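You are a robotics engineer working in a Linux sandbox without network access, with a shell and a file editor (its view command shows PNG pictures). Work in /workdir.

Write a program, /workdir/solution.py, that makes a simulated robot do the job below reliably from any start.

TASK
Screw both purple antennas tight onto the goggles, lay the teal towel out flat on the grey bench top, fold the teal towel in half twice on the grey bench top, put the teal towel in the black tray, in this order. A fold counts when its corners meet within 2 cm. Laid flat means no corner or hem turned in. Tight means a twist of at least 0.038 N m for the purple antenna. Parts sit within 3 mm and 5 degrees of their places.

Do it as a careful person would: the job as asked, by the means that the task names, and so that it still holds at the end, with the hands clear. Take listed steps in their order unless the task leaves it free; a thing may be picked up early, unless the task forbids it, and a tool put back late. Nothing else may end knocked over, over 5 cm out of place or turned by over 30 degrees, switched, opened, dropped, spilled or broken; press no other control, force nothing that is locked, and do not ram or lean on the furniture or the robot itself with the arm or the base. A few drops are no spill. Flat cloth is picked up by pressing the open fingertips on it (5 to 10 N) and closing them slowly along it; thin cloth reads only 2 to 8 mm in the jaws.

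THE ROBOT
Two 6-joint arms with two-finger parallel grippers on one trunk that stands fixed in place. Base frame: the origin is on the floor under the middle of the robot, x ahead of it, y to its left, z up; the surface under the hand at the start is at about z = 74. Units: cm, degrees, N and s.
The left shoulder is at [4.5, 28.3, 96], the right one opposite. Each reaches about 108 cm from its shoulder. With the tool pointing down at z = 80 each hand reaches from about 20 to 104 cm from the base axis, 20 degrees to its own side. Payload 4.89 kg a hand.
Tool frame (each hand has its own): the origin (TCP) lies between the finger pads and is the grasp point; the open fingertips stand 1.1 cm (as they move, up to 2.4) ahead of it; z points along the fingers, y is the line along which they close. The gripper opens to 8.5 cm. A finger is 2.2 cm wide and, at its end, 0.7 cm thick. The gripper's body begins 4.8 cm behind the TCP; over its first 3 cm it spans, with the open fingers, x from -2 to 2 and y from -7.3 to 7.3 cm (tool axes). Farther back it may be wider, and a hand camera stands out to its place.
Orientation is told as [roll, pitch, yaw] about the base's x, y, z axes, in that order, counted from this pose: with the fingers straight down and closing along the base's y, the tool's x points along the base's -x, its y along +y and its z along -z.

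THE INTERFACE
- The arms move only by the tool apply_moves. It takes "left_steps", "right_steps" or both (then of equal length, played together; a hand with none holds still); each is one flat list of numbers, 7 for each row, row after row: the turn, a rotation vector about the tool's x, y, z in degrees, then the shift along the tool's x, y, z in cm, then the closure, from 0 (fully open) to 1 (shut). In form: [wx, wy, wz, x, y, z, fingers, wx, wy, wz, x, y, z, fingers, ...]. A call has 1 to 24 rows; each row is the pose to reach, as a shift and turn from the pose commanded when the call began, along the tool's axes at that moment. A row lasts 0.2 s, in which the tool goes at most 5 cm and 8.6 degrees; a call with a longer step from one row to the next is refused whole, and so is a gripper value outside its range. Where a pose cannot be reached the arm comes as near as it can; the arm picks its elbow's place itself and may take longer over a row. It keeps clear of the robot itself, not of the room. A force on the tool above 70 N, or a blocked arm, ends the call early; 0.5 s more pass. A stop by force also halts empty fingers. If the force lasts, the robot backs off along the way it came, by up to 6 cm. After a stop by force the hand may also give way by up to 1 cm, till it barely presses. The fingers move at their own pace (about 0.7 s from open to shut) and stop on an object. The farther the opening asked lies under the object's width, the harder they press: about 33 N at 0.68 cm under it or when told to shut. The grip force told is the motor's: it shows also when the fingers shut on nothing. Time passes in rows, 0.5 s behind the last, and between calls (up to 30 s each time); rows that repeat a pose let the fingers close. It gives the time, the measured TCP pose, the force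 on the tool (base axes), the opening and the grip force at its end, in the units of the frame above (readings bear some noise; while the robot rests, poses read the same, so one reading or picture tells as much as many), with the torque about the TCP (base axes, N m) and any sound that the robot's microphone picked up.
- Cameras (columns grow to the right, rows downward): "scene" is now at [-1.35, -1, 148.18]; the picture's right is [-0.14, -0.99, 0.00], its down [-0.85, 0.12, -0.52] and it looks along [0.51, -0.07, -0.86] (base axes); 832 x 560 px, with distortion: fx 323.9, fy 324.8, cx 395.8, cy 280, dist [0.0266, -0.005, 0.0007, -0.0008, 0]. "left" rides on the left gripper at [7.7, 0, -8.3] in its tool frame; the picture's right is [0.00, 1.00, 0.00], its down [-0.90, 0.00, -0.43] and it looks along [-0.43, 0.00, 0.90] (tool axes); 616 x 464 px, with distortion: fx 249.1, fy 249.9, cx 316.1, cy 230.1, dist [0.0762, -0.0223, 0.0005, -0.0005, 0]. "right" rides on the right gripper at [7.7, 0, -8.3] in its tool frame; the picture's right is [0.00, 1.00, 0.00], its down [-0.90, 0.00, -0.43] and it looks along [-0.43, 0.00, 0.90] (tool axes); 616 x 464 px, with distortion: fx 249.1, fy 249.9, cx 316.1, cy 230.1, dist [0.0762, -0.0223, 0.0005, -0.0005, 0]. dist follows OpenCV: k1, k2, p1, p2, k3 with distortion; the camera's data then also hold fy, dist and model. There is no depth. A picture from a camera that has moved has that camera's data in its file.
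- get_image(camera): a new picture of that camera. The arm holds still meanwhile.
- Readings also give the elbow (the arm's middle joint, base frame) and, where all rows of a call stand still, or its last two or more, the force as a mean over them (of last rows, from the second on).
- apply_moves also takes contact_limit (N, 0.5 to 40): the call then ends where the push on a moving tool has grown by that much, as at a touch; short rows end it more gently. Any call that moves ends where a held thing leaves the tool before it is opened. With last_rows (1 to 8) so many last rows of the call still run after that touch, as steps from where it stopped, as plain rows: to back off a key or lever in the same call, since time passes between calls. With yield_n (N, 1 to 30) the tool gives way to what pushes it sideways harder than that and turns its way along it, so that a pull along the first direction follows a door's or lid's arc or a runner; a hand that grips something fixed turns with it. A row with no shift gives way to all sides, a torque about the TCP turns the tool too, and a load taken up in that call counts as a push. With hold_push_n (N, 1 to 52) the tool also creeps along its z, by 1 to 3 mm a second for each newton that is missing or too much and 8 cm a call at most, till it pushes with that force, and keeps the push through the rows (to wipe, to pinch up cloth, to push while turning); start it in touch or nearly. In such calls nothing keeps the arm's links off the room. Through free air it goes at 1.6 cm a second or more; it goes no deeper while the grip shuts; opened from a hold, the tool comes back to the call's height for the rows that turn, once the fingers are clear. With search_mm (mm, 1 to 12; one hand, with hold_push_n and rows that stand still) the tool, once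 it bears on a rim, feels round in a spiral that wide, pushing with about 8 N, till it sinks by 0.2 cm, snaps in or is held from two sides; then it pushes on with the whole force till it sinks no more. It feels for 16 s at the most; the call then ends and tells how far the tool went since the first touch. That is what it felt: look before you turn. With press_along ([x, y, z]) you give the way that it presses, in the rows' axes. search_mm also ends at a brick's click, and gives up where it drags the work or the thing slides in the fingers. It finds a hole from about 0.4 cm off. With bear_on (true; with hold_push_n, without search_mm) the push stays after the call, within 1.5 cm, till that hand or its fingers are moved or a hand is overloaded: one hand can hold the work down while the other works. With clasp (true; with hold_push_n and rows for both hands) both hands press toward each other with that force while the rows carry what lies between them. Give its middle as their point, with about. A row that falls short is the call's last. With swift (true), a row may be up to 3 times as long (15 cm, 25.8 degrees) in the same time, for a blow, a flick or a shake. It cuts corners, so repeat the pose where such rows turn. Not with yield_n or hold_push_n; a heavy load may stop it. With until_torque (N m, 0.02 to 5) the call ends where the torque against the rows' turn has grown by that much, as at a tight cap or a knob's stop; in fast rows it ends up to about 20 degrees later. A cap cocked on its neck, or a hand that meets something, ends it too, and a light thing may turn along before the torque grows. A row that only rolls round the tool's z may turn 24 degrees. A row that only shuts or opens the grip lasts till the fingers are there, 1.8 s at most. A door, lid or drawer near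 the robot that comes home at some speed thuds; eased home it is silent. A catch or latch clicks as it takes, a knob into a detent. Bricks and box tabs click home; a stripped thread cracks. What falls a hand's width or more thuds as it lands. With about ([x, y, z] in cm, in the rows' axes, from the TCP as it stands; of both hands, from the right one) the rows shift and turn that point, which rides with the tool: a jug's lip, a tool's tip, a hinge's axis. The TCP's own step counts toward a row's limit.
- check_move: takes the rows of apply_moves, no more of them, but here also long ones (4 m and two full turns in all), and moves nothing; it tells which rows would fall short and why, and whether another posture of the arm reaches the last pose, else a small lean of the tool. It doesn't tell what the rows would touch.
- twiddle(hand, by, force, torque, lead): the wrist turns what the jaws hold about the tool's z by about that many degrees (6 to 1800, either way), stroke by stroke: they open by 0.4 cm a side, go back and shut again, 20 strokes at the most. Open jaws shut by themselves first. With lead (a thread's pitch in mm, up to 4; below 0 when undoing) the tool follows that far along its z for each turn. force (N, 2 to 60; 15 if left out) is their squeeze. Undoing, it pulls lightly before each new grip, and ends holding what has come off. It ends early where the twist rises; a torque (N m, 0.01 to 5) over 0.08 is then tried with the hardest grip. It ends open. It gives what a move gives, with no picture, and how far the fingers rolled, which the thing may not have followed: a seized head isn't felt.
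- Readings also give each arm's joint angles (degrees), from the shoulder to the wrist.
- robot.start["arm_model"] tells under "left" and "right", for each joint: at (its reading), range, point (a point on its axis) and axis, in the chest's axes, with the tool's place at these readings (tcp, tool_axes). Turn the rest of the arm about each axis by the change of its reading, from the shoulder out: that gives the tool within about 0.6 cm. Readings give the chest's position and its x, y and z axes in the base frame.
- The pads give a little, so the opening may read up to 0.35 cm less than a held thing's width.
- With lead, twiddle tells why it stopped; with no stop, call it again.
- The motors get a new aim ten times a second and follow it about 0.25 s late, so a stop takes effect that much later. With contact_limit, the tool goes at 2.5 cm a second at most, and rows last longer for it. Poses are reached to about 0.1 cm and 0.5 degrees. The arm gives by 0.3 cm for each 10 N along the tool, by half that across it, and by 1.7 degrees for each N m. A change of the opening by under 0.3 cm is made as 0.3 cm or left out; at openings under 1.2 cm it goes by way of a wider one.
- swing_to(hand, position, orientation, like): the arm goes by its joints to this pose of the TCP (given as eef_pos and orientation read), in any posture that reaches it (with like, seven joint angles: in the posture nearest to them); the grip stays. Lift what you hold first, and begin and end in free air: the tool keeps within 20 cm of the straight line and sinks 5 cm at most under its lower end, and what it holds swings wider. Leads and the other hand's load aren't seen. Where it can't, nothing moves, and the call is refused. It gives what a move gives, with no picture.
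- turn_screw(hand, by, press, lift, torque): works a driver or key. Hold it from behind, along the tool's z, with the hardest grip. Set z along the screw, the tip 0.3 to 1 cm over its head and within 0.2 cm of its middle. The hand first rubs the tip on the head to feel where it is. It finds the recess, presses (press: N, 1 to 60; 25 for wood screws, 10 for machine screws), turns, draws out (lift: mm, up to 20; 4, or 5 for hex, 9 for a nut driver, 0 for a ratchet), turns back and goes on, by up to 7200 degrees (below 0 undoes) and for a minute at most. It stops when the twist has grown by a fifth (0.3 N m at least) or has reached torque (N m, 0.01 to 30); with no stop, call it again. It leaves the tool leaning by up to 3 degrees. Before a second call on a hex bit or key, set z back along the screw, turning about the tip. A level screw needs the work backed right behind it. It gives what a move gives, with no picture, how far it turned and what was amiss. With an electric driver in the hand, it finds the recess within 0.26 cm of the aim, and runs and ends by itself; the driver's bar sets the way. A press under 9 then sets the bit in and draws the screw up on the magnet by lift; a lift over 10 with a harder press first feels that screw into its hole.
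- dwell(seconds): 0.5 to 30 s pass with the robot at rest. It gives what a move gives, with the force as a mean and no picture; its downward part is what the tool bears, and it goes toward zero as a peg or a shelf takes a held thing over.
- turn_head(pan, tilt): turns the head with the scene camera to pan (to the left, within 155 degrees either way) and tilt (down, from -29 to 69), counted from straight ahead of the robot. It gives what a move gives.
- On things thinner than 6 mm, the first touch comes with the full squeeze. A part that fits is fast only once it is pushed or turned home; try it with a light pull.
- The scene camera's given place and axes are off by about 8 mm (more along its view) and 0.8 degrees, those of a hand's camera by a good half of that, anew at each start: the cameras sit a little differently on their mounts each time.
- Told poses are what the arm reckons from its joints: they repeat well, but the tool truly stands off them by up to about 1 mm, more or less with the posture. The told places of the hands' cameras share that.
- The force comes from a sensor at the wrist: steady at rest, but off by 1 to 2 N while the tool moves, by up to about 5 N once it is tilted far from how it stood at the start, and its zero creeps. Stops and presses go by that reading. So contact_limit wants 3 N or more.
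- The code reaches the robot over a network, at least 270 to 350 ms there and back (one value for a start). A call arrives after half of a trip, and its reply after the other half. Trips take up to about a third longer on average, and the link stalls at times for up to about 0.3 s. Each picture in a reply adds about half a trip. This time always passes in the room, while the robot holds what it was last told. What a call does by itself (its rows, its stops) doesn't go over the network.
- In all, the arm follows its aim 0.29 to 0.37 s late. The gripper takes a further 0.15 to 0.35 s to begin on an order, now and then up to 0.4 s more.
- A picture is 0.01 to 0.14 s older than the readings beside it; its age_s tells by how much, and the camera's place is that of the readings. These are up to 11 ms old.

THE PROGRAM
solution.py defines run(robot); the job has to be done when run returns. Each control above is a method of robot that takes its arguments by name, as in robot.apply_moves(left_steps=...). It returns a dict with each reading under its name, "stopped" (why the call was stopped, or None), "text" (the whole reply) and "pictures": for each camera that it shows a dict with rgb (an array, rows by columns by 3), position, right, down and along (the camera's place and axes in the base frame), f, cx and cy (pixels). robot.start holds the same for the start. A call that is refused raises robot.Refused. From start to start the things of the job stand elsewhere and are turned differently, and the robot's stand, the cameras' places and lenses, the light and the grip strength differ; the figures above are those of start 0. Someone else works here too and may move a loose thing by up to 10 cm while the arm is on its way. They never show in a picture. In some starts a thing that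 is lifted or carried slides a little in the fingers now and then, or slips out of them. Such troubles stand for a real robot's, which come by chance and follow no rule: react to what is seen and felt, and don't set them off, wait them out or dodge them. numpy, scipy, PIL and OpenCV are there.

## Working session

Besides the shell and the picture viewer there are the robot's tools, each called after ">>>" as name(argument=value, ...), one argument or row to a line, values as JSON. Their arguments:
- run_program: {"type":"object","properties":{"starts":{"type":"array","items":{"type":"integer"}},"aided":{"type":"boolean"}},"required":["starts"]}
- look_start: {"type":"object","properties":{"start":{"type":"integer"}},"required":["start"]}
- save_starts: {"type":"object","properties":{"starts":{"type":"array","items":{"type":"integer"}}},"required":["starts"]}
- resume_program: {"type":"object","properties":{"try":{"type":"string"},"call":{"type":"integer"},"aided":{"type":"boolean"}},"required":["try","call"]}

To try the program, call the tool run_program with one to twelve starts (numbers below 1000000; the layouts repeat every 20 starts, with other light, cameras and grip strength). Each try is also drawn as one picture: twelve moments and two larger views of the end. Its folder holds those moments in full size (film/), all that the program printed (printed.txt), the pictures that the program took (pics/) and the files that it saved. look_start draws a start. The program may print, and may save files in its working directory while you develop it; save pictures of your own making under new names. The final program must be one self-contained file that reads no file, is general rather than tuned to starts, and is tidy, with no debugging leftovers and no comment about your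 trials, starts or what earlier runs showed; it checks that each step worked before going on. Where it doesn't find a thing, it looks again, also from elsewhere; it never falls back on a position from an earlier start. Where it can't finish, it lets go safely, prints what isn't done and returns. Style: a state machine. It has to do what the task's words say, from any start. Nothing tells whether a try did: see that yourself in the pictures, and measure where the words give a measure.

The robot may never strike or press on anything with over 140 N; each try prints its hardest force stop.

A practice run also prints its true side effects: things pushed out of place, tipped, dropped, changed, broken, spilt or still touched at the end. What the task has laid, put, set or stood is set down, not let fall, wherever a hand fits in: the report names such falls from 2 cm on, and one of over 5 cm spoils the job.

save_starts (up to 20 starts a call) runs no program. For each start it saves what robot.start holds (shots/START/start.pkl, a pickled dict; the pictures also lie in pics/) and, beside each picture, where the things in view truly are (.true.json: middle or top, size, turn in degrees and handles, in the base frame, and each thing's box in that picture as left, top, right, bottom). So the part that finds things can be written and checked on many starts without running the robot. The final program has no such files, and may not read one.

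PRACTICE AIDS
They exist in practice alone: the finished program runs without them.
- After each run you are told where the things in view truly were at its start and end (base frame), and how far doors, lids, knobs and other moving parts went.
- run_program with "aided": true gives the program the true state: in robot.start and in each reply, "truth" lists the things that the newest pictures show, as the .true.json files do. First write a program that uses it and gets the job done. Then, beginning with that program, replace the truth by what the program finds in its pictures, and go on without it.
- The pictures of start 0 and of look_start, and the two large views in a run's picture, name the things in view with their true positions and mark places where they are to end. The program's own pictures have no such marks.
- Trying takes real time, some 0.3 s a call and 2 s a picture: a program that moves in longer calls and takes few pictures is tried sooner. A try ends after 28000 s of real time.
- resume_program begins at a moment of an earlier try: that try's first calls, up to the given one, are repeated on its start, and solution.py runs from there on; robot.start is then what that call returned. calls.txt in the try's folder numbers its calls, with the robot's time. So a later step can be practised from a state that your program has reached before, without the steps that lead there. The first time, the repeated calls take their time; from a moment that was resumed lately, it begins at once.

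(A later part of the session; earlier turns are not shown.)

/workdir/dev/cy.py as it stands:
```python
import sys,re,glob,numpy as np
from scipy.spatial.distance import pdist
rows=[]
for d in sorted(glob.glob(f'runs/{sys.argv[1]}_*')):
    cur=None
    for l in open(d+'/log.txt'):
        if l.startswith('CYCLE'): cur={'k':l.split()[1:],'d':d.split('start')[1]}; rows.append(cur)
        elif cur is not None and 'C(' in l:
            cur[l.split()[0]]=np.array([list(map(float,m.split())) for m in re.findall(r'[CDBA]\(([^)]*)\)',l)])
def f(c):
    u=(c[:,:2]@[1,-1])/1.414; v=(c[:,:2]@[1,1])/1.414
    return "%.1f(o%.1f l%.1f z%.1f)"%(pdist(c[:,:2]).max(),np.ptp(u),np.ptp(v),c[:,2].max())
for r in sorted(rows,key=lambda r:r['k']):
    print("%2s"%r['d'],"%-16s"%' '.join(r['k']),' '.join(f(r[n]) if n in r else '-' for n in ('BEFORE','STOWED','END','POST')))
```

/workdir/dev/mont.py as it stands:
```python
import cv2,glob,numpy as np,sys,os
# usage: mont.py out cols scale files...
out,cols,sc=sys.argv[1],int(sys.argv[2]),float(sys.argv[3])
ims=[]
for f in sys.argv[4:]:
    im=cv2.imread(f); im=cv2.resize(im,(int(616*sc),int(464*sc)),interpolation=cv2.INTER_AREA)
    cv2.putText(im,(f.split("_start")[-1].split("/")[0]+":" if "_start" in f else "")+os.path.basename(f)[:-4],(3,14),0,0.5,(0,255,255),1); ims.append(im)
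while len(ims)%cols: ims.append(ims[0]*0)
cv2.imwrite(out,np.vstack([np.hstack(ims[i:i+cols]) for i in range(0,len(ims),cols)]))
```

>>> run_program(
  starts=[0,1,3,7,10,13,17,9,19,12,4,5],
  aided=true,
)

```text
start 0: the program ran to its end; ended at 435 s after 197 calls; force stops 1, the hardest at 70 N; side effects: none; picture: runs/067_start0/film.png
truly, at the start (base frame, cm): video goggles middle [31.5, -10.3, 76.6], turned 123.0 degrees; purple antenna middle [56.8, -22.8, 74.8], turned 45.0 degrees; purple antenna middle [51.7, -28.4, 74.8], turned 152.0 degrees; teal towel middle [47.5, 4.2, 76.1], its own corners [[45.8, 6.1, 74.3], [38.9, -5.5, 74.7], [64.9, 5.4, 74.3], [40.1, 15.3, 75.2]], 32% lying open; grey bench top top [54.9, 26.0, 74.0], turned -90.0 degrees; black tray top [38.9, -41.8, 74.4], turned -90.0 degrees; antenna holder middle [48.9, -19.0, 74.9], turned -90.0 degrees; black tray middle [38.9, -41.8, 75.7], turned -90.0 degrees
truly, at the end (base frame, cm): video goggles middle [31.5, -10.3, 76.6], turned 123.0 degrees; purple antenna middle [56.8, -22.8, 74.8], turned 45.0 degrees; purple antenna middle [51.7, -28.4, 74.8], turned 152.0 degrees; teal towel middle [50.4, 25.2, 76.1], its own corners [[41.6, 34.4, 75.9], [41.8, 34.8, 77.4], [41.5, 32.6, 75.6], [42.5, 33.4, 75.0]], 21% lying open; grey bench top top [54.9, 26.0, 74.0], turned -90.0 degrees; black tray top [38.9, -41.8, 74.4], turned -90.0 degrees; antenna holder middle [48.9, -19.0, 74.9], turned -90.0 degrees; black tray middle [38.9, -41.8, 75.7], turned -90.0 degrees
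not done: put the towel in the tray

start 1: the program ran to its end; ended at 481 s after 217 calls; force stops 0; side effects: none; picture: runs/067_start1/film.png
truly, at the start (base frame, cm): video goggles middle [41.7, -35.2, 76.6], turned 88.0 degrees; purple antenna middle [50.4, -43.4, 74.8], turned 168.0 degrees; purple antenna middle [33.3, -27.5, 74.8], turned -95.0 degrees; teal towel middle [51.1, -10.5, 76.5], its own corners [[49.5, -8.0, 74.3], [43.7, -19.6, 74.9], [57.8, -6.9, 74.3], [43.0, 0.7, 74.3]], 24% lying open; grey bench top top [59.9, 11.0, 74.0], turned -90.0 degrees; black tray top [43.9, -56.8, 74.4], turned -90.0 degrees; antenna holder middle [53.9, -34.0, 74.9], turned -90.0 degrees; black tray middle [43.9, -56.8, 75.7], turned -90.0 degrees
truly, at the end (base frame, cm): video goggles middle [41.7, -35.2, 76.6], turned 88.0 degrees; purple antenna middle [50.4, -43.4, 74.8], turned 168.0 degrees; purple antenna middle [33.3, -27.5, 74.8], turned -95.0 degrees; teal towel middle [55.0, 23.0, 75.8], its own corners [[45.7, 30.7, 75.0], [46.5, 31.9, 75.5], [45.9, 32.6, 76.3], [46.2, 32.3, 77.2]], 22% lying open; grey bench top top [59.9, 11.0, 74.0], turned -90.0 degrees; black tray top [43.9, -56.8, 74.4], turned -90.0 degrees; antenna holder middle [53.9, -34.0, 74.9], turned -90.0 degrees; black tray middle [43.9, -56.8, 75.7], turned -90.0 degrees; folded orange t-shirt middle [44.3, 73.2, 77.1], turned -89.0 degrees; folded orange t-shirt middle [45.2, 73.7, 75.0], turned -91.0 degrees
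not done: put the towel in the tray

start 3: the program ran to its end; ended at 492 s after 195 calls; force stops 0; side effects: none; picture: runs/067_start3/film.png
truly, at the start (base frame, cm): video goggles middle [45.1, -24.2, 76.6], turned 64.0 degrees; purple antenna middle [64.5, -30.9, 74.8], turned -63.0 degrees; purple antenna middle [68.3, -25.8, 74.8], turned 150.0 degrees; teal towel middle [61.2, -1.1, 76.6], its own corners [[60.4, 1.2, 74.3], [52.7, -9.6, 74.7], [68.4, -9.6, 74.8], [55.0, 10.9, 76.0]], 23% lying open; grey bench top top [64.9, 16.0, 74.0], turned -90.0 degrees; black tray top [48.9, -51.8, 74.4], turned -90.0 degrees; antenna holder middle [58.9, -29.0, 74.9], turned -90.0 degrees; black tray middle [48.9, -51.8, 75.7], turned -90.0 degrees
truly, at the end (base frame, cm): video goggles middle [45.1, -24.2, 76.6], turned 64.0 degrees; purple antenna middle [64.5, -30.9, 74.8], turned -63.0 degrees; purple antenna middle [68.3, -25.8, 74.8], turned 150.0 degrees; teal towel middle [53.1, 26.8, 75.9], its own corners [[46.6, 36.7, 74.8], [46.7, 35.3, 74.4], [44.9, 35.2, 76.6], [45.2, 35.6, 75.3]], 23% lying open; grey bench top top [64.9, 16.0, 74.0], turned -90.0 degrees; black tray top [48.9, -51.8, 74.4], turned -90.0 degrees; black tray middle [48.9, -51.8, 75.7], turned -90.0 degrees; antenna holder middle [58.9, -29.0, 74.9], turned -90.0 degrees; folded orange t-shirt middle [49.3, 78.2, 77.1], turned -89.0 degrees; folded orange t-shirt middle [50.2, 78.7, 75.0], turned -91.0 degrees
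not done: put the towel in the tray

start 7: the program ran to its end; ended at 305 s after 140 calls; force stops 1, the hardest at 70 N; side effects: none; picture: runs/067_start7/film.png
truly, at the start (base frame, cm): video goggles middle [40.3, -16.4, 76.6], turned -66.0 degrees; purple antenna middle [61.2, -15.4, 74.8], turned -148.0 degrees; purple antenna middle [63.6, -30.1, 74.8], turned 36.0 degrees; teal towel middle [56.4, -2.0, 76.4], its own corners [[54.9, 0.9, 74.3], [48.9, -10.9, 75.0], [63.9, -0.2, 74.3], [48.6, 9.6, 74.3]], 24% lying open; grey bench top top [64.9, 21.0, 74.0], turned -90.0 degrees; black tray top [48.9, -46.8, 74.4], turned -90.0 degrees; antenna holder middle [58.9, -24.0, 74.9], turned -90.0 degrees; black tray middle [48.9, -46.8, 75.7], turned -90.0 degrees
truly, at the end (base frame, cm): video goggles middle [40.3, -16.4, 76.6], turned -66.0 degrees; purple antenna middle [61.2, -15.4, 74.8], turned -148.0 degrees; purple antenna middle [63.6, -30.1, 74.8], turned 36.0 degrees; teal towel middle [51.3, 24.7, 75.8], its own corners [[43.5, 33.5, 78.0], [43.6, 35.1, 76.5], [44.4, 35.3, 75.4], [43.8, 34.0, 75.4]], 22% lying open; grey bench top top [64.9, 21.0, 74.0], turned -90.0 degrees; black tray top [48.9, -46.8, 74.4], turned -90.0 degrees; black tray middle [48.9, -46.8, 75.7], turned -90.0 degrees; antenna holder middle [58.9, -24.0, 74.9], turned -90.0 degrees; folded orange t-shirt middle [49.4, 83.2, 77.1], turned -89.0 degrees
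not done: put the towel in the tray

start 10: the program ran to its end; ended at 496 s after 203 calls; force stops 0; side effects: none; picture: runs/067_start10/film.png
truly, at the start (base frame, cm): video goggles middle [47.6, -18.3, 76.6], turned -73.0 degrees; purple antenna middle [70.5, -28.8, 74.8], turned 92.0 degrees; purple antenna middle [62.9, -32.0, 74.8], turned -2.0 degrees; teal towel middle [59.3, 8.0, 76.6], its own corners [[56.9, 11.1, 74.3], [52.6, -2.2, 74.7], [64.9, 13.5, 74.4], [52.4, 19.3, 74.3]], 25% lying open; grey bench top top [69.9, 21.0, 74.0], turned -90.0 degrees; black tray top [53.9, -46.8, 74.4], turned -90.0 degrees; antenna holder middle [63.9, -24.0, 74.9], turned -90.0 degrees; black tray middle [53.9, -46.8, 75.7], turned -90.0 degrees
truly, at the end (base frame, cm): video goggles middle [47.6, -18.3, 76.6], turned -73.0 degrees; purple antenna middle [70.5, -28.8, 74.8], turned 92.0 degrees; purple antenna middle [62.9, -32.0, 74.8], turned -2.0 degrees; teal towel middle [58.5, 24.4, 75.9], its own corners [[49.6, 33.4, 76.1], [50.1, 33.9, 75.3], [51.1, 33.3, 75.2], [52.4, 30.2, 74.3]], 23% lying open; grey bench top top [69.9, 21.0, 74.0], turned -90.0 degrees; black tray top [53.9, -46.8, 74.4], turned -90.0 degrees; black tray middle [53.9, -46.8, 75.7], turned -90.0 degrees; antenna holder middle [63.9, -24.0, 74.9], turned -90.0 degrees; folded orange t-shirt middle [54.4, 83.2, 77.1], turned -89.0 degrees
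not done: put the towel in the tray

start 13: the program ran to its end; ended at 519 s after 227 calls; force stops 1, the hardest at 70 N; side effects: none; picture: runs/067_start13/film.png
truly, at the start (base frame, cm): video goggles middle [43.9, -18.8, 76.6], turned 122.0 degrees; purple antenna middle [66.5, -29.8, 74.8], turned 18.0 degrees; purple antenna middle [67.0, -21.3, 74.8], turned 93.0 degrees; teal towel middle [55.8, 8.0, 76.5], its own corners [[54.5, 11.2, 74.3], [48.4, -1.1, 74.6], [63.2, -0.5, 75.5], [49.0, 21.0, 74.3]], 25% lying open; grey bench top top [64.9, 21.0, 74.0], turned -90.0 degrees; black tray top [48.9, -46.8, 74.4], turned -90.0 degrees; antenna holder middle [58.9, -24.0, 74.9], turned -90.0 degrees; black tray middle [48.9, -46.8, 75.7], turned -90.0 degrees
truly, at the end (base frame, cm): video goggles middle [43.9, -18.8, 76.6], turned 122.0 degrees; purple antenna middle [66.5, -29.8, 74.8], turned 18.0 degrees; purple antenna middle [67.0, -21.3, 74.8], turned 93.0 degrees; teal towel middle [54.1, 21.3, 76.0], its own corners [[46.1, 29.4, 74.3], [45.8, 29.1, 75.4], [45.3, 30.1, 76.3], [45.9, 30.5, 77.2]], 22% lying open; grey bench top top [64.9, 21.0, 74.0], turned -90.0 degrees; black tray top [48.9, -46.8, 74.4], turned -90.0 degrees; black tray middle [48.9, -46.8, 75.7], turned -90.0 degrees; antenna holder middle [58.9, -24.0, 74.9], turned -90.0 degrees; folded orange t-shirt middle [49.4, 83.2, 77.1], turned -89.0 degrees
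not done: put the towel in the tray

start 17: the program ran to its end; ended at 150 s after 81 calls; force stops 0; side effects: none; picture: runs/067_start17/film.png
truly, at the start (base frame, cm): video goggles middle [35.4, -25.6, 76.6], turned 1.0 degrees; purple antenna middle [46.6, -14.6, 74.8], turned 60.0 degrees; purple antenna middle [57.6, -21.0, 74.8], turned 7.0 degrees; teal towel middle [53.0, -1.1, 76.6], its own corners [[52.4, 1.2, 74.3], [44.0, -9.0, 74.7], [60.8, -0.2, 75.3], [49.3, 14.2, 74.3]], 25% lying open; grey bench top top [59.9, 21.0, 74.0], turned -90.0 degrees; black tray top [43.9, -46.8, 74.4], turned -90.0 degrees; antenna holder middle [53.9, -24.0, 74.9], turned -90.0 degrees; black tray middle [43.9, -46.8, 75.7], turned -90.0 degrees
truly, at the end (base frame, cm): video goggles middle [35.4, -25.6, 76.6], turned 1.0 degrees; purple antenna middle [46.6, -14.6, 74.8], turned 60.0 degrees; purple antenna middle [57.6, -21.0, 74.8], turned 7.0 degrees; teal towel middle [47.5, -1.0, 75.9], its own corners [[55.4, -6.5, 78.4], [54.8, -12.0, 74.3], [41.8, 16.1, 74.6], [36.3, 6.5, 77.5]], 28% lying open; grey bench top top [59.9, 21.0, 74.0], turned -90.0 degrees; black tray top [43.9, -46.8, 74.4], turned -90.0 degrees; black tray middle [43.9, -46.8, 75.7], turned -90.0 degrees; antenna holder middle [53.9, -24.0, 74.9], turned -90.0 degrees; folded orange t-shirt middle [44.3, 83.2, 77.1], turned -89.0 degrees; folded orange t-shirt middle [45.2, 83.7, 75.0], turned -91.0 degrees
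setback: a move was stopped: stopped in row 12 (left hand): the held 
setback: a corner of the towel is not where it was
setback: a corner of the towel is not where it was
not done: lay the towel flat, fold the towel twice, put the towel in the tray

start 9: the program ran to its end; ended at 326 s after 149 calls; force stops 0; side effects: none; picture: runs/067_start9/film.png
truly, at the start (base frame, cm): video goggles middle [41.3, -12.8, 76.6], turned 125.0 degrees; purple antenna middle [65.5, -11.7, 74.8], turned -101.0 degrees; purple antenna middle [65.2, -23.1, 74.8], turned -47.0 degrees; teal towel middle [59.8, 7.8, 76.5], its own corners [[59.6, 10.8, 74.3], [50.8, 0.2, 74.6], [67.2, 10.9, 75.0], [56.1, 22.1, 74.3]], 24% lying open; grey bench top top [64.9, 26.0, 74.0], turned -90.0 degrees; black tray top [48.9, -41.8, 74.4], turned -90.0 degrees; antenna holder middle [58.9, -19.0, 74.9], turned -90.0 degrees; black tray middle [48.9, -41.8, 75.7], turned -90.0 degrees
truly, at the end (base frame, cm): video goggles middle [41.3, -12.8, 76.6], turned 125.0 degrees; purple antenna middle [65.5, -11.7, 74.8], turned -101.0 degrees; purple antenna middle [65.2, -23.1, 74.8], turned -47.0 degrees; teal towel middle [44.0, 31.0, 75.1], its own corners [[60.6, 16.1, 74.3], [38.1, 7.4, 77.5], [46.8, 38.1, 74.3], [36.3, 45.2, 74.5]], 52% lying open; grey bench top top [64.9, 26.0, 74.0], turned -90.0 degrees; black tray top [48.9, -41.8, 74.4], turned -90.0 degrees; black tray middle [48.9, -41.8, 75.7], turned -90.0 degrees; antenna holder middle [58.9, -19.0, 74.9], turned -90.0 degrees
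not done: lay the towel flat, fold the towel twice, put the towel in the tray

start 19: the program ran to its end; ended at 331 s after 147 calls; force stops 0; side effects: none; picture: runs/067_start19/film.png
truly, at the start (base frame, cm): video goggles middle [55.5, -4.1, 76.6], turned 6.0 degrees; purple antenna middle [47.3, -15.0, 74.8], turned -129.0 degrees; purple antenna middle [76.9, -23.5, 74.8], turned -114.0 degrees; teal towel middle [61.7, 16.2, 76.4], its own corners [[60.7, 19.0, 74.3], [54.9, 6.8, 74.7], [67.4, 7.8, 78.3], [57.8, 31.1, 74.3]], 23% lying open; grey bench top top [74.9, 31.0, 74.0], turned -90.0 degrees; black tray top [58.9, -36.8, 74.4], turned -90.0 degrees; antenna holder middle [68.9, -14.0, 74.9], turned -90.0 degrees; black tray middle [58.9, -36.8, 75.7], turned -90.0 degrees
truly, at the end (base frame, cm): video goggles middle [55.5, -4.1, 76.6], turned 6.0 degrees; purple antenna middle [47.3, -15.0, 74.8], turned -129.0 degrees; purple antenna middle [76.9, -23.5, 74.8], turned -114.0 degrees; teal towel middle [55.2, 21.2, 75.5], its own corners [[46.5, 29.4, 76.3], [46.2, 31.1, 75.4], [47.0, 30.8, 74.5], [46.6, 29.1, 74.3]], 24% lying open; grey bench top top [74.9, 31.0, 74.0], turned -90.0 degrees; black tray top [58.9, -36.8, 74.4], turned -90.0 degrees; black tray middle [58.9, -36.8, 75.7], turned -90.0 degrees; antenna holder middle [68.9, -14.0, 74.9], turned -90.0 degrees
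not done: put the towel in the tray

start 12: the program ran to its end; ended at 509 s after 226 calls; force stops 0; side effects: none; picture: runs/067_start12/film.png
truly, at the start (base frame, cm): video goggles middle [30.9, -9.5, 76.6], turned 79.0 degrees; purple antenna middle [51.4, -3.9, 74.8], turned 28.0 degrees; purple antenna middle [52.3, -22.7, 74.8], turned -109.0 degrees; teal towel middle [51.4, 15.7, 76.4], its own corners [[50.3, 19.3, 74.3], [42.4, 7.8, 74.6], [59.1, 18.6, 75.6], [47.8, 30.5, 74.3]], 26% lying open; grey bench top top [54.9, 31.0, 74.0], turned -90.0 degrees; black tray top [38.9, -36.8, 74.4], turned -90.0 degrees; antenna holder middle [48.9, -14.0, 74.9], turned -90.0 degrees; black tray middle [38.9, -36.8, 75.7], turned -90.0 degrees
truly, at the end (base frame, cm): video goggles middle [30.9, -9.5, 76.6], turned 79.0 degrees; purple antenna middle [51.4, -3.9, 74.8], turned 28.0 degrees; purple antenna middle [52.3, -22.7, 74.8], turned -109.0 degrees; teal towel middle [49.0, 22.7, 75.9], its own corners [[40.6, 30.7, 74.3], [41.0, 31.7, 74.5], [39.8, 32.0, 75.8], [39.9, 31.9, 77.2]], 22% lying open; grey bench top top [54.9, 31.0, 74.0], turned -90.0 degrees; black tray top [38.9, -36.8, 74.4], turned -90.0 degrees; black tray middle [38.9, -36.8, 75.7], turned -90.0 degrees; antenna holder middle [48.9, -14.0, 74.9], turned -90.0 degrees
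not done: put the towel in the tray

start 4: the program ran to its end; ended at 501 s after 201 calls; force stops 0; side effects: none; picture: runs/067_start4/film.png
truly, at the start (base frame, cm): video goggles middle [49.9, -23.1, 76.6], turned -72.0 degrees; purple antenna middle [71.1, -24.3, 74.8], turned -41.0 degrees; purple antenna middle [69.8, -29.9, 74.8], turned -108.0 degrees; teal towel middle [56.0, -4.2, 76.3], its own corners [[54.9, -2.5, 74.3], [50.1, -14.2, 74.3], [65.8, 0.5, 74.3], [46.8, 5.4, 74.3]], 26% lying open; grey bench top top [69.9, 16.0, 74.0], turned -90.0 degrees; black tray top [53.9, -51.8, 74.4], turned -90.0 degrees; black tray middle [53.9, -51.8, 75.7], turned -90.0 degrees; antenna holder middle [63.9, -29.0, 74.9], turned -90.0 degrees
truly, at the end (base frame, cm): video goggles middle [49.9, -23.1, 76.6], turned -72.0 degrees; purple antenna middle [71.1, -24.3, 74.8], turned -41.0 degrees; purple antenna middle [69.8, -29.9, 74.8], turned -108.0 degrees; teal towel middle [53.4, 24.3, 76.0], its own corners [[44.9, 33.1, 74.9], [45.4, 33.6, 75.6], [44.0, 32.2, 75.2], [44.8, 32.4, 75.1]], 20% lying open; grey bench top top [69.9, 16.0, 74.0], turned -90.0 degrees; black tray top [53.9, -51.8, 74.4], turned -90.0 degrees; black tray middle [53.9, -51.8, 75.7], turned -90.0 degrees; antenna holder middle [63.9, -29.0, 74.9], turned -90.0 degrees; folded orange t-shirt middle [54.4, 78.2, 77.1], turned -89.0 degrees; folded orange t-shirt middle [55.2, 78.7, 75.0], turned -91.0 degrees
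not done: put the towel in the tray

start 5: the program ran to its end; ended at 437 s after 197 calls; force stops 0; side effects: none; picture: runs/067_start5/film.png
truly, at the start (base frame, cm): video goggles middle [35.6, -13.6, 76.6], turned 94.0 degrees; purple antenna middle [55.2, -10.1, 74.8], turned 104.0 degrees; purple antenna middle [58.2, -19.3, 74.8], turned -164.0 degrees; teal towel middle [47.8, 11.7, 76.6], its own corners [[46.9, 13.9, 74.3], [39.9, 3.5, 74.6], [53.8, 2.7, 75.3], [40.9, 23.2, 74.3]], 24% lying open; grey bench top top [54.9, 26.0, 74.0], turned -90.0 degrees; black tray top [38.9, -41.8, 74.4], turned -90.0 degrees; antenna holder middle [48.9, -19.0, 74.9], turned -90.0 degrees; black tray middle [38.9, -41.8, 75.7], turned -90.0 degrees
truly, at the end (base frame, cm): video goggles middle [35.6, -13.6, 76.6], turned 94.0 degrees; purple antenna middle [55.2, -10.1, 74.8], turned 104.0 degrees; purple antenna middle [58.2, -19.3, 74.8], turned -164.0 degrees; teal towel middle [51.0, 23.7, 76.1], its own corners [[42.5, 31.4, 75.7], [42.2, 30.6, 77.3], [41.5, 31.1, 74.3], [42.4, 32.3, 75.2]], 21% lying open; grey bench top top [54.9, 26.0, 74.0], turned -90.0 degrees; black tray top [38.9, -41.8, 74.4], turned -90.0 degrees; antenna holder middle [48.9, -19.0, 74.9], turned -90.0 degrees; black tray middle [38.9, -41.8, 75.7], turned -90.0 degrees
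not done: put the towel in the tray
```

```bash
cd /workdir; python3 dev/cy.py 067; for d in runs/067_*; do echo $d $(head -1 $d/log.txt | sed "s/'low.*'open'//; s/'slack.*//") $(grep -h "^FOLD1" $d/log.txt | sed 's/ m[0-9].*//');  grep -h "^FOLD2\|SETBACK" $d/log.txt | sed 's/ (0\.[0-9]*, .*//' | cut -c1-100; done
```

```text
 1 air 2.0 3.1      0.9(o0.9 l0.4 z3.3) 1.2(o1.1 l0.8 z7.5) 0.7(o0.5 l0.7 z2.2) 1.0(o0.6 l1.0 z2.5)
12 air 2.0 3.1      1.9(o1.7 l1.1 z3.0) 1.6(o1.6 l0.7 z6.8) 1.6(o1.3 l1.3 z2.2) 1.5(o1.5 l1.0 z3.2)
 4 air 2.0 3.1      0.8(o0.3 l0.8 z3.1) 1.0(o0.3 l1.0 z7.3) 1.6(o0.2 l1.6 z2.2) 1.4(o0.3 l1.4 z2.8)
10 air 3.2 3.1      3.7(o2.1 l3.2 z0.9) 2.3(o2.3 l0.7 z4.4) 3.4(o1.7 l3.0 z0.9) 3.4(o1.8 l2.9 z1.0)
 3 air 3.2 3.1      1.7(o1.5 l1.1 z2.1) 1.1(o1.1 l1.1 z6.1) 1.7(o0.8 l1.7 z2.1) 1.1(o0.8 l1.1 z2.2)
13 air 3.2 3.8      1.7(o0.9 l1.6 z2.4) 2.6(o1.0 l2.5 z5.3) 2.9(o0.8 l2.8 z1.9) 2.2(o0.8 l2.1 z2.5)
 5 air 3.2 3.8      1.8(o1.6 l1.1 z3.0) 1.7(o1.6 l0.8 z6.3) 2.0(o1.1 l1.8 z2.7) 2.0(o1.1 l1.8 z2.7)
 0 air 9 3.8        1.8(o0.6 l1.7 z2.7) 2.1(o0.5 l2.1 z5.4) 1.4(o0.9 l1.4 z2.9) 1.8(o1.6 l1.7 z2.1)
 0 comb 2.0 3.8     1.7(o1.6 l1.0 z2.3) 1.9(o1.1 l1.8 z3.9) 2.2(o1.4 l1.8 z3.4) -
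12 comb 2.0 3.8     1.1(o0.8 l1.0 z2.1) 1.7(o1.6 l1.0 z6.3) 1.1(o0.7 l1.0 z2.9) 1.1(o0.9 l0.7 z2.7)
 7 comb 2.0 3.8     1.1(o1.1 l0.6 z2.9) 1.8(o1.2 l1.4 z6.3) 1.9(o1.2 l1.8 z3.9) -
 1 comb 3.2 3.1     1.0(o1.0 l0.6 z3.0) 1.4(o1.3 l1.2 z4.8) 1.9(o1.1 l1.6 z3.2) -
 4 comb 3.2 3.1     3.3(o0.8 l3.3 z2.0) 2.1(o0.5 l2.1 z2.6) 2.6(o0.6 l2.6 z1.5) 2.0(o0.4 l2.0 z1.6)
10 comb 3.2 3.8     2.3(o1.1 l2.0 z2.0) 1.9(o1.8 l0.8 z3.4) 1.6(o0.8 l1.5 z2.3) 1.4(o0.8 l1.3 z2.2)
19 comb 9 3.1       1.8(o1.7 l1.0 z2.3) 2.0(o1.8 l1.4 z4.7) 2.1(o1.8 l1.4 z2.3) -
 3 comb 9 3.1       1.8(o1.6 l1.5 z4.1) 2.1(o1.8 l1.8 z5.2) 1.8(o1.8 l1.3 z4.7) 1.8(o1.3 l1.8 z1.5)
 5 comb 9 3.8       1.9(o0.9 l1.8 z3.2) 1.6(o1.1 l1.3 z4.8) 1.7(o1.1 l1.5 z3.3) -
10 fast 2.0 3.1     1.4(o0.8 l1.3 z2.2) 1.6(o0.7 l1.4 z4.7) 2.8(o0.6 l2.8 z3.7) 2.2(o1.1 l2.2 z2.6)
13 fast 2.0 3.8     1.4(o1.2 l1.0 z2.9) 1.6(o1.0 l1.3 z4.9) 0.9(o0.7 l0.8 z2.2) 0.9(o0.8 l0.7 z2.5)
 0 fast 3.2 3.8     1.3(o1.0 l0.8 z2.2) 1.6(o1.3 l1.1 z4.8) 1.6(o0.4 l1.6 z1.9) 1.3(o0.4 l1.3 z2.3)
 3 fast 3.2 3.8     1.8(o1.3 l1.8 z1.5) 2.8(o1.4 l2.8 z3.0) 1.9(o1.3 l1.7 z2.8) 2.4(o1.3 l2.4 z2.5)
12 fast 9 3.1       1.1(o0.9 l0.7 z2.7) 1.4(o1.3 l0.8 z4.9) 1.6(o1.5 l0.9 z3.2) 1.2(o1.2 l0.4 z2.1)
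 4 fast 9 3.1       2.2(o1.6 l1.8 z2.3) 2.1(o2.1 l0.4 z4.9) 1.0(o0.9 l0.4 z3.5) 1.0(o1.0 l0.3 z2.4)
13 press 2.0 3.1    2.2(o0.8 l2.1 z2.5) 1.5(o1.2 l0.9 z4.5) 1.4(o1.3 l1.2 z3.0) 1.4(o1.0 l1.1 z3.2)
 5 press 2.0 3.1    2.0(o1.1 l1.8 z2.7) 1.1(o1.1 l0.4 z4.8) 2.5(o0.8 l2.5 z2.8) 1.9(o0.9 l1.8 z3.2)
10 press 2.0 3.8    3.4(o1.8 l2.9 z1.0) 4.0(o4.0 l1.2 z3.8) 4.5(o4.4 l1.6 z1.7) 4.4(o4.3 l1.2 z2.1)
19 press 2.0 3.8    2.1(o1.3 l1.8 z2.2) 2.1(o2.0 l1.0 z4.0) 1.8(o1.8 l1.1 z3.0) 1.8(o1.7 l1.0 z2.3)
 3 press 2.0 3.8    1.1(o0.8 l1.1 z2.2) 1.5(o0.6 l1.3 z4.9) 1.7(o1.4 l1.1 z3.9) 1.8(o1.6 l1.5 z4.1)
 0 press 3.2 3.1    1.8(o1.6 l1.7 z2.1) 1.4(o1.3 l0.9 z3.8) 1.7(o1.6 l1.4 z2.0) 1.7(o1.6 l1.0 z2.3)
 7 press 3.2 3.1    1.7(o1.3 l1.5 z2.2) 1.6(o1.6 l0.9 z5.4) 1.1(o1.1 l0.4 z2.8) 1.1(o1.1 l0.6 z2.9)
 1 press 9 3.8      1.0(o0.6 l1.0 z2.5) 0.9(o0.8 l0.6 z5.6) 0.9(o0.8 l0.8 z4.5) 1.0(o1.0 l0.6 z3.0)
 4 press 9 3.8      1.4(o0.3 l1.4 z2.8) 1.3(o0.6 l1.1 z4.4) 2.0(o0.5 l2.0 z2.8) 3.3(o0.8 l3.3 z2.0)
 0 slow 2.0 3.1     1.3(o0.4 l1.3 z2.3) 1.6(o0.8 l1.5 z5.6) 2.0(o0.8 l1.9 z2.4) 1.8(o0.6 l1.7 z2.7)
 1 slow 3.2 3.8     1.1(o1.1 l0.6 z2.4) 1.7(o1.6 l1.0 z5.2) 0.9(o0.8 l0.4 z3.2) 0.9(o0.9 l0.4 z3.3)
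12 slow 3.2 3.8     1.2(o1.2 l0.4 z2.1) 1.4(o1.1 l1.1 z4.0) 1.8(o1.5 l1.1 z2.6) 1.9(o1.7 l1.1 z3.0)
 4 slow 3.2 3.8     1.0(o1.0 l0.3 z2.4) 1.3(o1.1 l1.3 z5.7) 0.9(o0.2 l0.8 z2.9) 0.8(o0.3 l0.8 z3.1)
13 slow 9 3.1       0.9(o0.8 l0.7 z2.5) 1.5(o0.8 l1.5 z5.8) 1.5(o1.0 l1.3 z2.4) 1.7(o0.9 l1.6 z2.4)
 5 slow 9 3.1       1.6(o1.3 l1.2 z2.3) 2.1(o2.1 l0.6 z5.3) 1.6(o1.1 l1.2 z3.9) 1.8(o1.6 l1.1 z3.0)
10 slow 9 3.8       2.2(o1.1 l2.2 z2.6) 2.7(o1.3 l2.6 z4.0) 3.2(o1.3 l3.0 z1.2) 3.7(o2.1 l3.2 z0.9)
runs/067_start0 {'s': 0.6, : 4.6, FOLD1 Ln(0.2 21.3 0.8) Lf(0.4 21.3 0.3) Rn(-0.3 -21.2 1.8) Rf(-0.2 -22.4 0.8)
FOLD2 C(-0.0 -0.2 0.3) D(0.1 -0.3 0.9) B(0.2 -0.4 1.4) A(-1.1 -0.3 2.2) max 1.3
SETBACK a corner of the towel is not where it was
runs/067_start1 {'s': 0.9, : 4.6, FOLD1 Ln(-1.3 20.6 0.9) Lf(-0.7 20.9 0.3) Rn(0.6 -21.5 2.0) Rf(1.5 -22.9 0.3)
FOLD2 C(0.1 0.1 0.3) D(-0.2 -0.5 0.7) B(0.3 -1.0 1.1) A(-0.3 -0.1 2.4) max 1.1
SETBACK a corner of the towel is not where it was
runs/067_start10 {'s': 0.6, : 4.6, FOLD1 Ln(1.1 21.2 1.6) Lf(1.0 21.4 0.3) Rn(-0.8 -21.3 1.0) Rf(-0.7 -22.3 0.7)
FOLD2 C(0.1 -0.3 0.3) D(-0.1 -0.1 1.4) B(-0.7 -0.8 1.5) A(-2.1 -0.9 2.0) max 2.3
runs/067_start12 {'s': 0.9, : 4.6, FOLD1 Ln(-1.3 21.4 0.8) Lf(-1.2 20.6 0.3) Rn(-1.6 -19.4 0.9) Rf(-1.5 -21.5 0.5)
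FOLD2 C(-0.7 -0.3 0.3) D(0.0 -0.2 0.8) B(-0.4 -1.2 1.5) A(-0.2 -0.2 2.1) max 1.1
runs/067_start13 {'s': 0.9, : 4.6, FOLD1 Ln(-1.6 21.2 0.8) Lf(-1.8 20.6 0.3) Rn(1.0 -21.3 1.6) Rf(2.2 -23.0 0.3)
FOLD2 C(-0.4 -0.3 0.3) D(0.1 -0.1 0.7) B(-0.0 -1.4 0.8) A(-0.3 0.0 2.9) max 1.4
runs/067_start17 {'s': 0.6, : 5.6,
SETBACK a move was stopped: stopped in row 12 (left hand): the held thing left the tool; the command
SETBACK a corner of the towel is not where it was t 125.0 [55.46, 1.01, 86.92] [0.1, 0.1, 55.1] F [-
SETBACK a corner of the towel is not where it was t 139.4 [55.62, 1.0, 86.97] [0.1, 0.0, 56.1] F [0.
runs/067_start19 {'s': 0.6, : 4.6, FOLD1 Ln(0.5 21.1 1.4) Lf(0.9 21.4 0.3) Rn(-0.7 -21.5 0.9) Rf(-0.4 -22.5 0.3)
FOLD2 C(-0.2 -0.1 0.3) D(-0.4 -0.5 1.2) B(-0.5 -0.8 1.8) A(-2.2 -0.6 2.2) max 2.1
SETBACK a corner of the towel is not where it was
runs/067_start3 {'s': 0.6, : 5.6, FOLD1 Ln(-0.2 21.1 0.8) Lf(-0.3 21.0 0.3) Rn(0.1 -21.4 1.1) Rf(0.6 -22.7 0.3)
FOLD2 C(-0.0 -0.3 0.3) D(0.1 -0.1 0.8) B(0.3 -0.8 1.4) A(-1.3 -0.3 2.1) max 1.7
runs/067_start4 {'s': 0.6, : 5.6, FOLD1 Ln(-1.2 21.1 1.2) Lf(-1.4 21.2 0.6) Rn(0.8 -21.4 1.6) Rf(1.5 -22.4 0.4)
FOLD2 C(0.1 -0.3 0.6) D(0.1 -0.0 1.2) B(-0.7 -0.7 1.4) A(-2.1 -0.3 2.3) max 2.2
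runs/067_start5 {'s': 0.9, : 5.6, FOLD1 Ln(-0.2 21.2 1.2) Lf(-0.7 20.9 0.7) Rn(0.5 -21.1 1.9) Rf(0.9 -22.7 0.4)
FOLD2 C(-0.2 -0.6 0.6) D(0.0 -0.1 1.2) B(-0.7 -1.0 1.4) A(-1.6 -0.2 2.3) max 1.6
SETBACK a corner of the towel is not where it was
runs/067_start7 {'s': 0.9, : 5.6, FOLD1 Ln(1.2 21.2 1.5) Lf(0.6 20.9 0.3) Rn(-0.7 -21.4 0.9) Rf(-0.4 -22.8 0.8)
FOLD2 C(-0.1 -0.5 0.3) D(0.2 0.1 1.3) B(-0.3 -1.0 1.6) A(-1.5 -0.3 2.2) max 1.7
SETBACK a corner of the towel is not where it was
runs/067_start9 {'s': 0.9, : 5.6,
```

```bash
cd /workdir; for s in 17 9; do echo == $s; grep -v "^mount\|  press" runs/067_start$s/log.txt | sed 's/| left_eef.*//; s/\[\([0-9.-]*\), \([0-9.-]*\), \([0-9.-]*\)\]/[\1 \2 \3]/g' | cut -c1-170; done; python3 dev/mont.py /tmp/m.png 4 0.62 $(ls runs/067_start17/pics/*left.png | tail -4) $(ls runs/067_start9/pics/*left.png | tail -12)
```

```text
== 17
{'s': 0.6, 'low': 2.6, 'short': -0.25, 'across': -0.4, 'open': 5.6, 'slack': (4.0, 3.0, 4.0), 'pat': 0}
STATE prepare t 1
SITE 37.0 -8.0 24.83127988628579 [51.03080537 -0.24891714]
STATE inspect t 13
LOOK [52.7  0.8] ([[52.4 1.2 74.3], [44.0 -9.0 74.7], [60.8 -0.2 75.3], [49.3 14.2 74.3]], 0.25, 82.0)
SEEN 0 [15.8 17.6 14.2 26.5] stray 2.4 cut [1.8 1.7 0.9 1.1] creased 63.7 area 307 []
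STATE spread t 17
PQ left 0 2 ang 92 w 0.59 along -1.7 lat 0.1 z -2.4 t 33.1
TAIL [52.6  3.2] 99 69 len 50.3 ([[51.8 25.6 74.3], [52.6 2.8 74.6], [58.0 34.4 74.3], [65.2 53.7 76.1]], 0.52, 78.8)
PQ right 0 1 ang 99 w 0.39 along -1.3 lat 0.0 z -2.2 t 62.1
TAUT 49.5 -> 50.5 [0.3 0.8] [0.56, 0.39]
STATE inspect t 75
LOOK [47.2 17.8] ([[59.5 8.5 74.3], [36.3 -8.4 75.1], [58.7 28.1 74.4], [35.4 43.0 76.6]], 0.58, 77.0)
SEEN 0 [52.5 24.5 38.4 20.1] stray 9.2 cut [ 0.7  0.3  0.1 12.8] creased 26.5 area 733 [1.0, 0.3]
STATE spread t 79
PQ right 0 1 ang 99 w 0.56 along -0.2 lat -0.1 z -2.1 t 97.2
PQ left 0 1 ang 39 w 0.17 along 1.1 lat -0.0 z 0.1 t 97.2
STOP stopped in row 12 (left hand): the held thing left the tool; the commanded pose is now the measured one 
SETBACK a move was stopped: stopped in row 12 (left hand): the held thing left the tool; the commanded pose is now the measured one t 100.7 [35.11 35.8 109.66] [0.2 -0.2 
STATE recover t 101
STATE inspect t 115
LOOK [47.7  1.3] ([[55.4 -6.5 78.4], [54.8 -12.0 74.3], [41.8 16.1 74.6], [36.3 6.5 77.5]], 0.28, 81.4)
SEEN 0 [24.6 12.9 31.8 15.7] stray 2.6 cut [2.8 2.5 2.8 2.1] creased 56.0 area 345 []
STATE spread t 122
SETBACK a corner of the towel is not where it was t 125.0 [55.46 1.01 86.92] [0.1 0.1 55.1] F [-0.1 0.0 0.4] w 6.80 gf 0.0  t 125.0 [44.92 -43.03 104.07] [-0.2 0.2 0.1] F
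STATE recover t 125
STATE inspect t 132
LOOK [47.7  1.4] ([[55.4 -6.5 78.4], [54.8 -12.0 74.3], [41.8 16.1 74.6], [36.3 6.5 77.5]], 0.28, 81.4)
SEEN 0 [24.7 12.8 31.7 15.7] stray 2.6 cut [3.  2.4 2.9 2.1] creased 55.1 area 346 []
STATE spread t 136
SETBACK a corner of the towel is not where it was t 139.4 [55.62 1.0 86.97] [0.1 0.0 56.1] F [0.0 -0.4 0.1] w 6.80 gf 0.0  t 139.4 [44.99 -43.03 103.95] [0.3 -0.3 -0.4] F
== 9
{'s': 0.9, 'low': 2.6, 'short': -0.25, 'across': -0.4, 'open': 5.6, 'slack': (4.0, 3.0, 4.0), 'pat': 0}
STATE prepare t 1
SITE 37.0 5.182821885629672 29.337112337039123 [60.19827216  3.22633949]
STATE inspect t 13
LOOK [60.2  9.5] ([[59.6 10.8 74.3], [50.8 0.2 74.6], [67.2 10.9 75.0], [56.1 22.1 74.3]], 0.24, 82.4)
SEEN 0 [16.8 17.  14.2 25.3] stray 2.7 cut [2.5 1.9 2.7 0.3] creased 73.0 area 303 []
STATE spread t 17
PQ left 0 2 ang 94 w 0.52 along -1.6 lat 0.0 z -0.9 t 31.7
TAIL [48.9 21.2] 95 98 len 46.7 ([[57.2 36.6 74.9], [49.1 20.9 74.3], [55.9 38.8 77.9], [65.1 66.7 77.4]], 0.39, 79.2)
PQ left 0 1 ang 95 w 0.24 along -0.2 lat 0.0 z -2.2 t 67.3
TAIL [34.9 24.9] 93 23 len 50.0 ([[61.5 46.8 74.3], [64.6 65.2 76.3], [58.3 27.2 74.3], [35.3 24.6 75.8]], 0.53, 77.3)
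PQ right 0 1 ang 93 w 0.64 along -1.5 lat 0.0 z -1.8 t 98.1
TAUT 49.0 -> 51.2 [0.1 0.4 1. ] [0.2, 0.44]
STATE inspect t 114
LOOK [48.4 29.5] ([[60.7 37.4 74.6], [37.9 53.8 75.9], [60.9 18.8 74.6], [35.4 4.9 75.1]], 0.55, 77.9)
SEEN 0 [20.9 21.8 26.6 47.4] stray 4.0 cut [0.  2.5 0.7 0.3] creased 33.8 area 685 [0.28]
STATE spread t 118
PQ left 0 2 ang 96 w 0.48 along -0.1 lat 0.1 z -0.6 t 131.8
TAIL [42.2 16.2] 94 60 len 53.9 ([[64.4 65.0 78.0], [59.6 45.9 74.3], [42.3 16.0 74.3], [47.8 34.7 74.3]], 0.52, 78.0)
PQ right 0 1 ang 94 w 0.40 along -0.7 lat -0.1 z -2.2 t 159.5
TAUT 53.0 -> 50.6 [-0.2] [0.2, 0.4]
STATE inspect t 174
LOOK [49.3 30.3] ([[38.6 55.3 76.6], [59.9 39.0 74.6], [38.4 4.0 74.7], [61.5 19.9 74.9]], 0.54, 77.4)
SEEN 0 [24.3 37.2 18.3 51.9] stray 9.2 cut [ 0.5  0.5 13.2  0.6] creased 69.0 area 677 [0.93, 0.65]
STATE spread t 178
PQ right 0 1 ang 86 w 0.48 along -0.8 lat 0.0 z -1.4 t 193.7
PQ left 0 1 ang 94 w 0.20 along 0.1 lat 0.0 z -1.6 t 193.7
TAUT 40.2 -> 41.1 [0.1 0.6 1.  1.4] [0.16, 0.48]
STATE inspect t 210
LOOK [57.2 28.5] ([[41.0 50.8 74.4], [69.9 47.0 74.5], [70.8 6.5 74.5], [63.8 31.9 74.8]], 0.54, 76.8)
SEEN 0 [54.5 15.1 32.9 31.8] stray 7.8 cut [4.3 0.8 9.1 1.3] creased 60.3 area 675 []
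STATE spread t 215
PQ left 0 2 ang 83 w 0.28 along -0.4 lat 0.0 z -2.3 t 231.5
TAIL [44.4 27.3] 96 34 len 42.9 ([[64.0 47.4 74.3], [64.7 65.6 76.2], [64.9 23.9 74.5], [53.5 26.4 74.9]], 0.5, 78.4)
PQ left 0 1 ang 96 w 0.60 along 4.9 lat -4.7 z -2.5 t 268.9
TAIL [43.1 25.2] 64 46 len 45.4 ([[52.2 26.4 75.0], [43.6 23.7 77.1], [49.4 54.8 74.5], [59.5 60.6 75.0]], 0.36, 78.5)
PQ right 0 1 ang 64 w 0.44 along -1.0 lat -0.0 z 2.0 t 299.3
TAUT 44.3 -> 44.9 [-0.2  1.1] [0.48, 0.4]
STATE inspect t 315
LOOK [48.4 29.6] ([[60.6 16.1 74.3], [38.1 7.4 77.5], [46.8 38.1 74.3], [36.3 45.2 74.5]], 0.52, 78.0)
SEEN 0 [25.9 14.7 23.4 44.8] stray 6.3 cut [0.9 0.3 1.5 0.2] creased 68.8 area 654 []
STATE spread t 318
```

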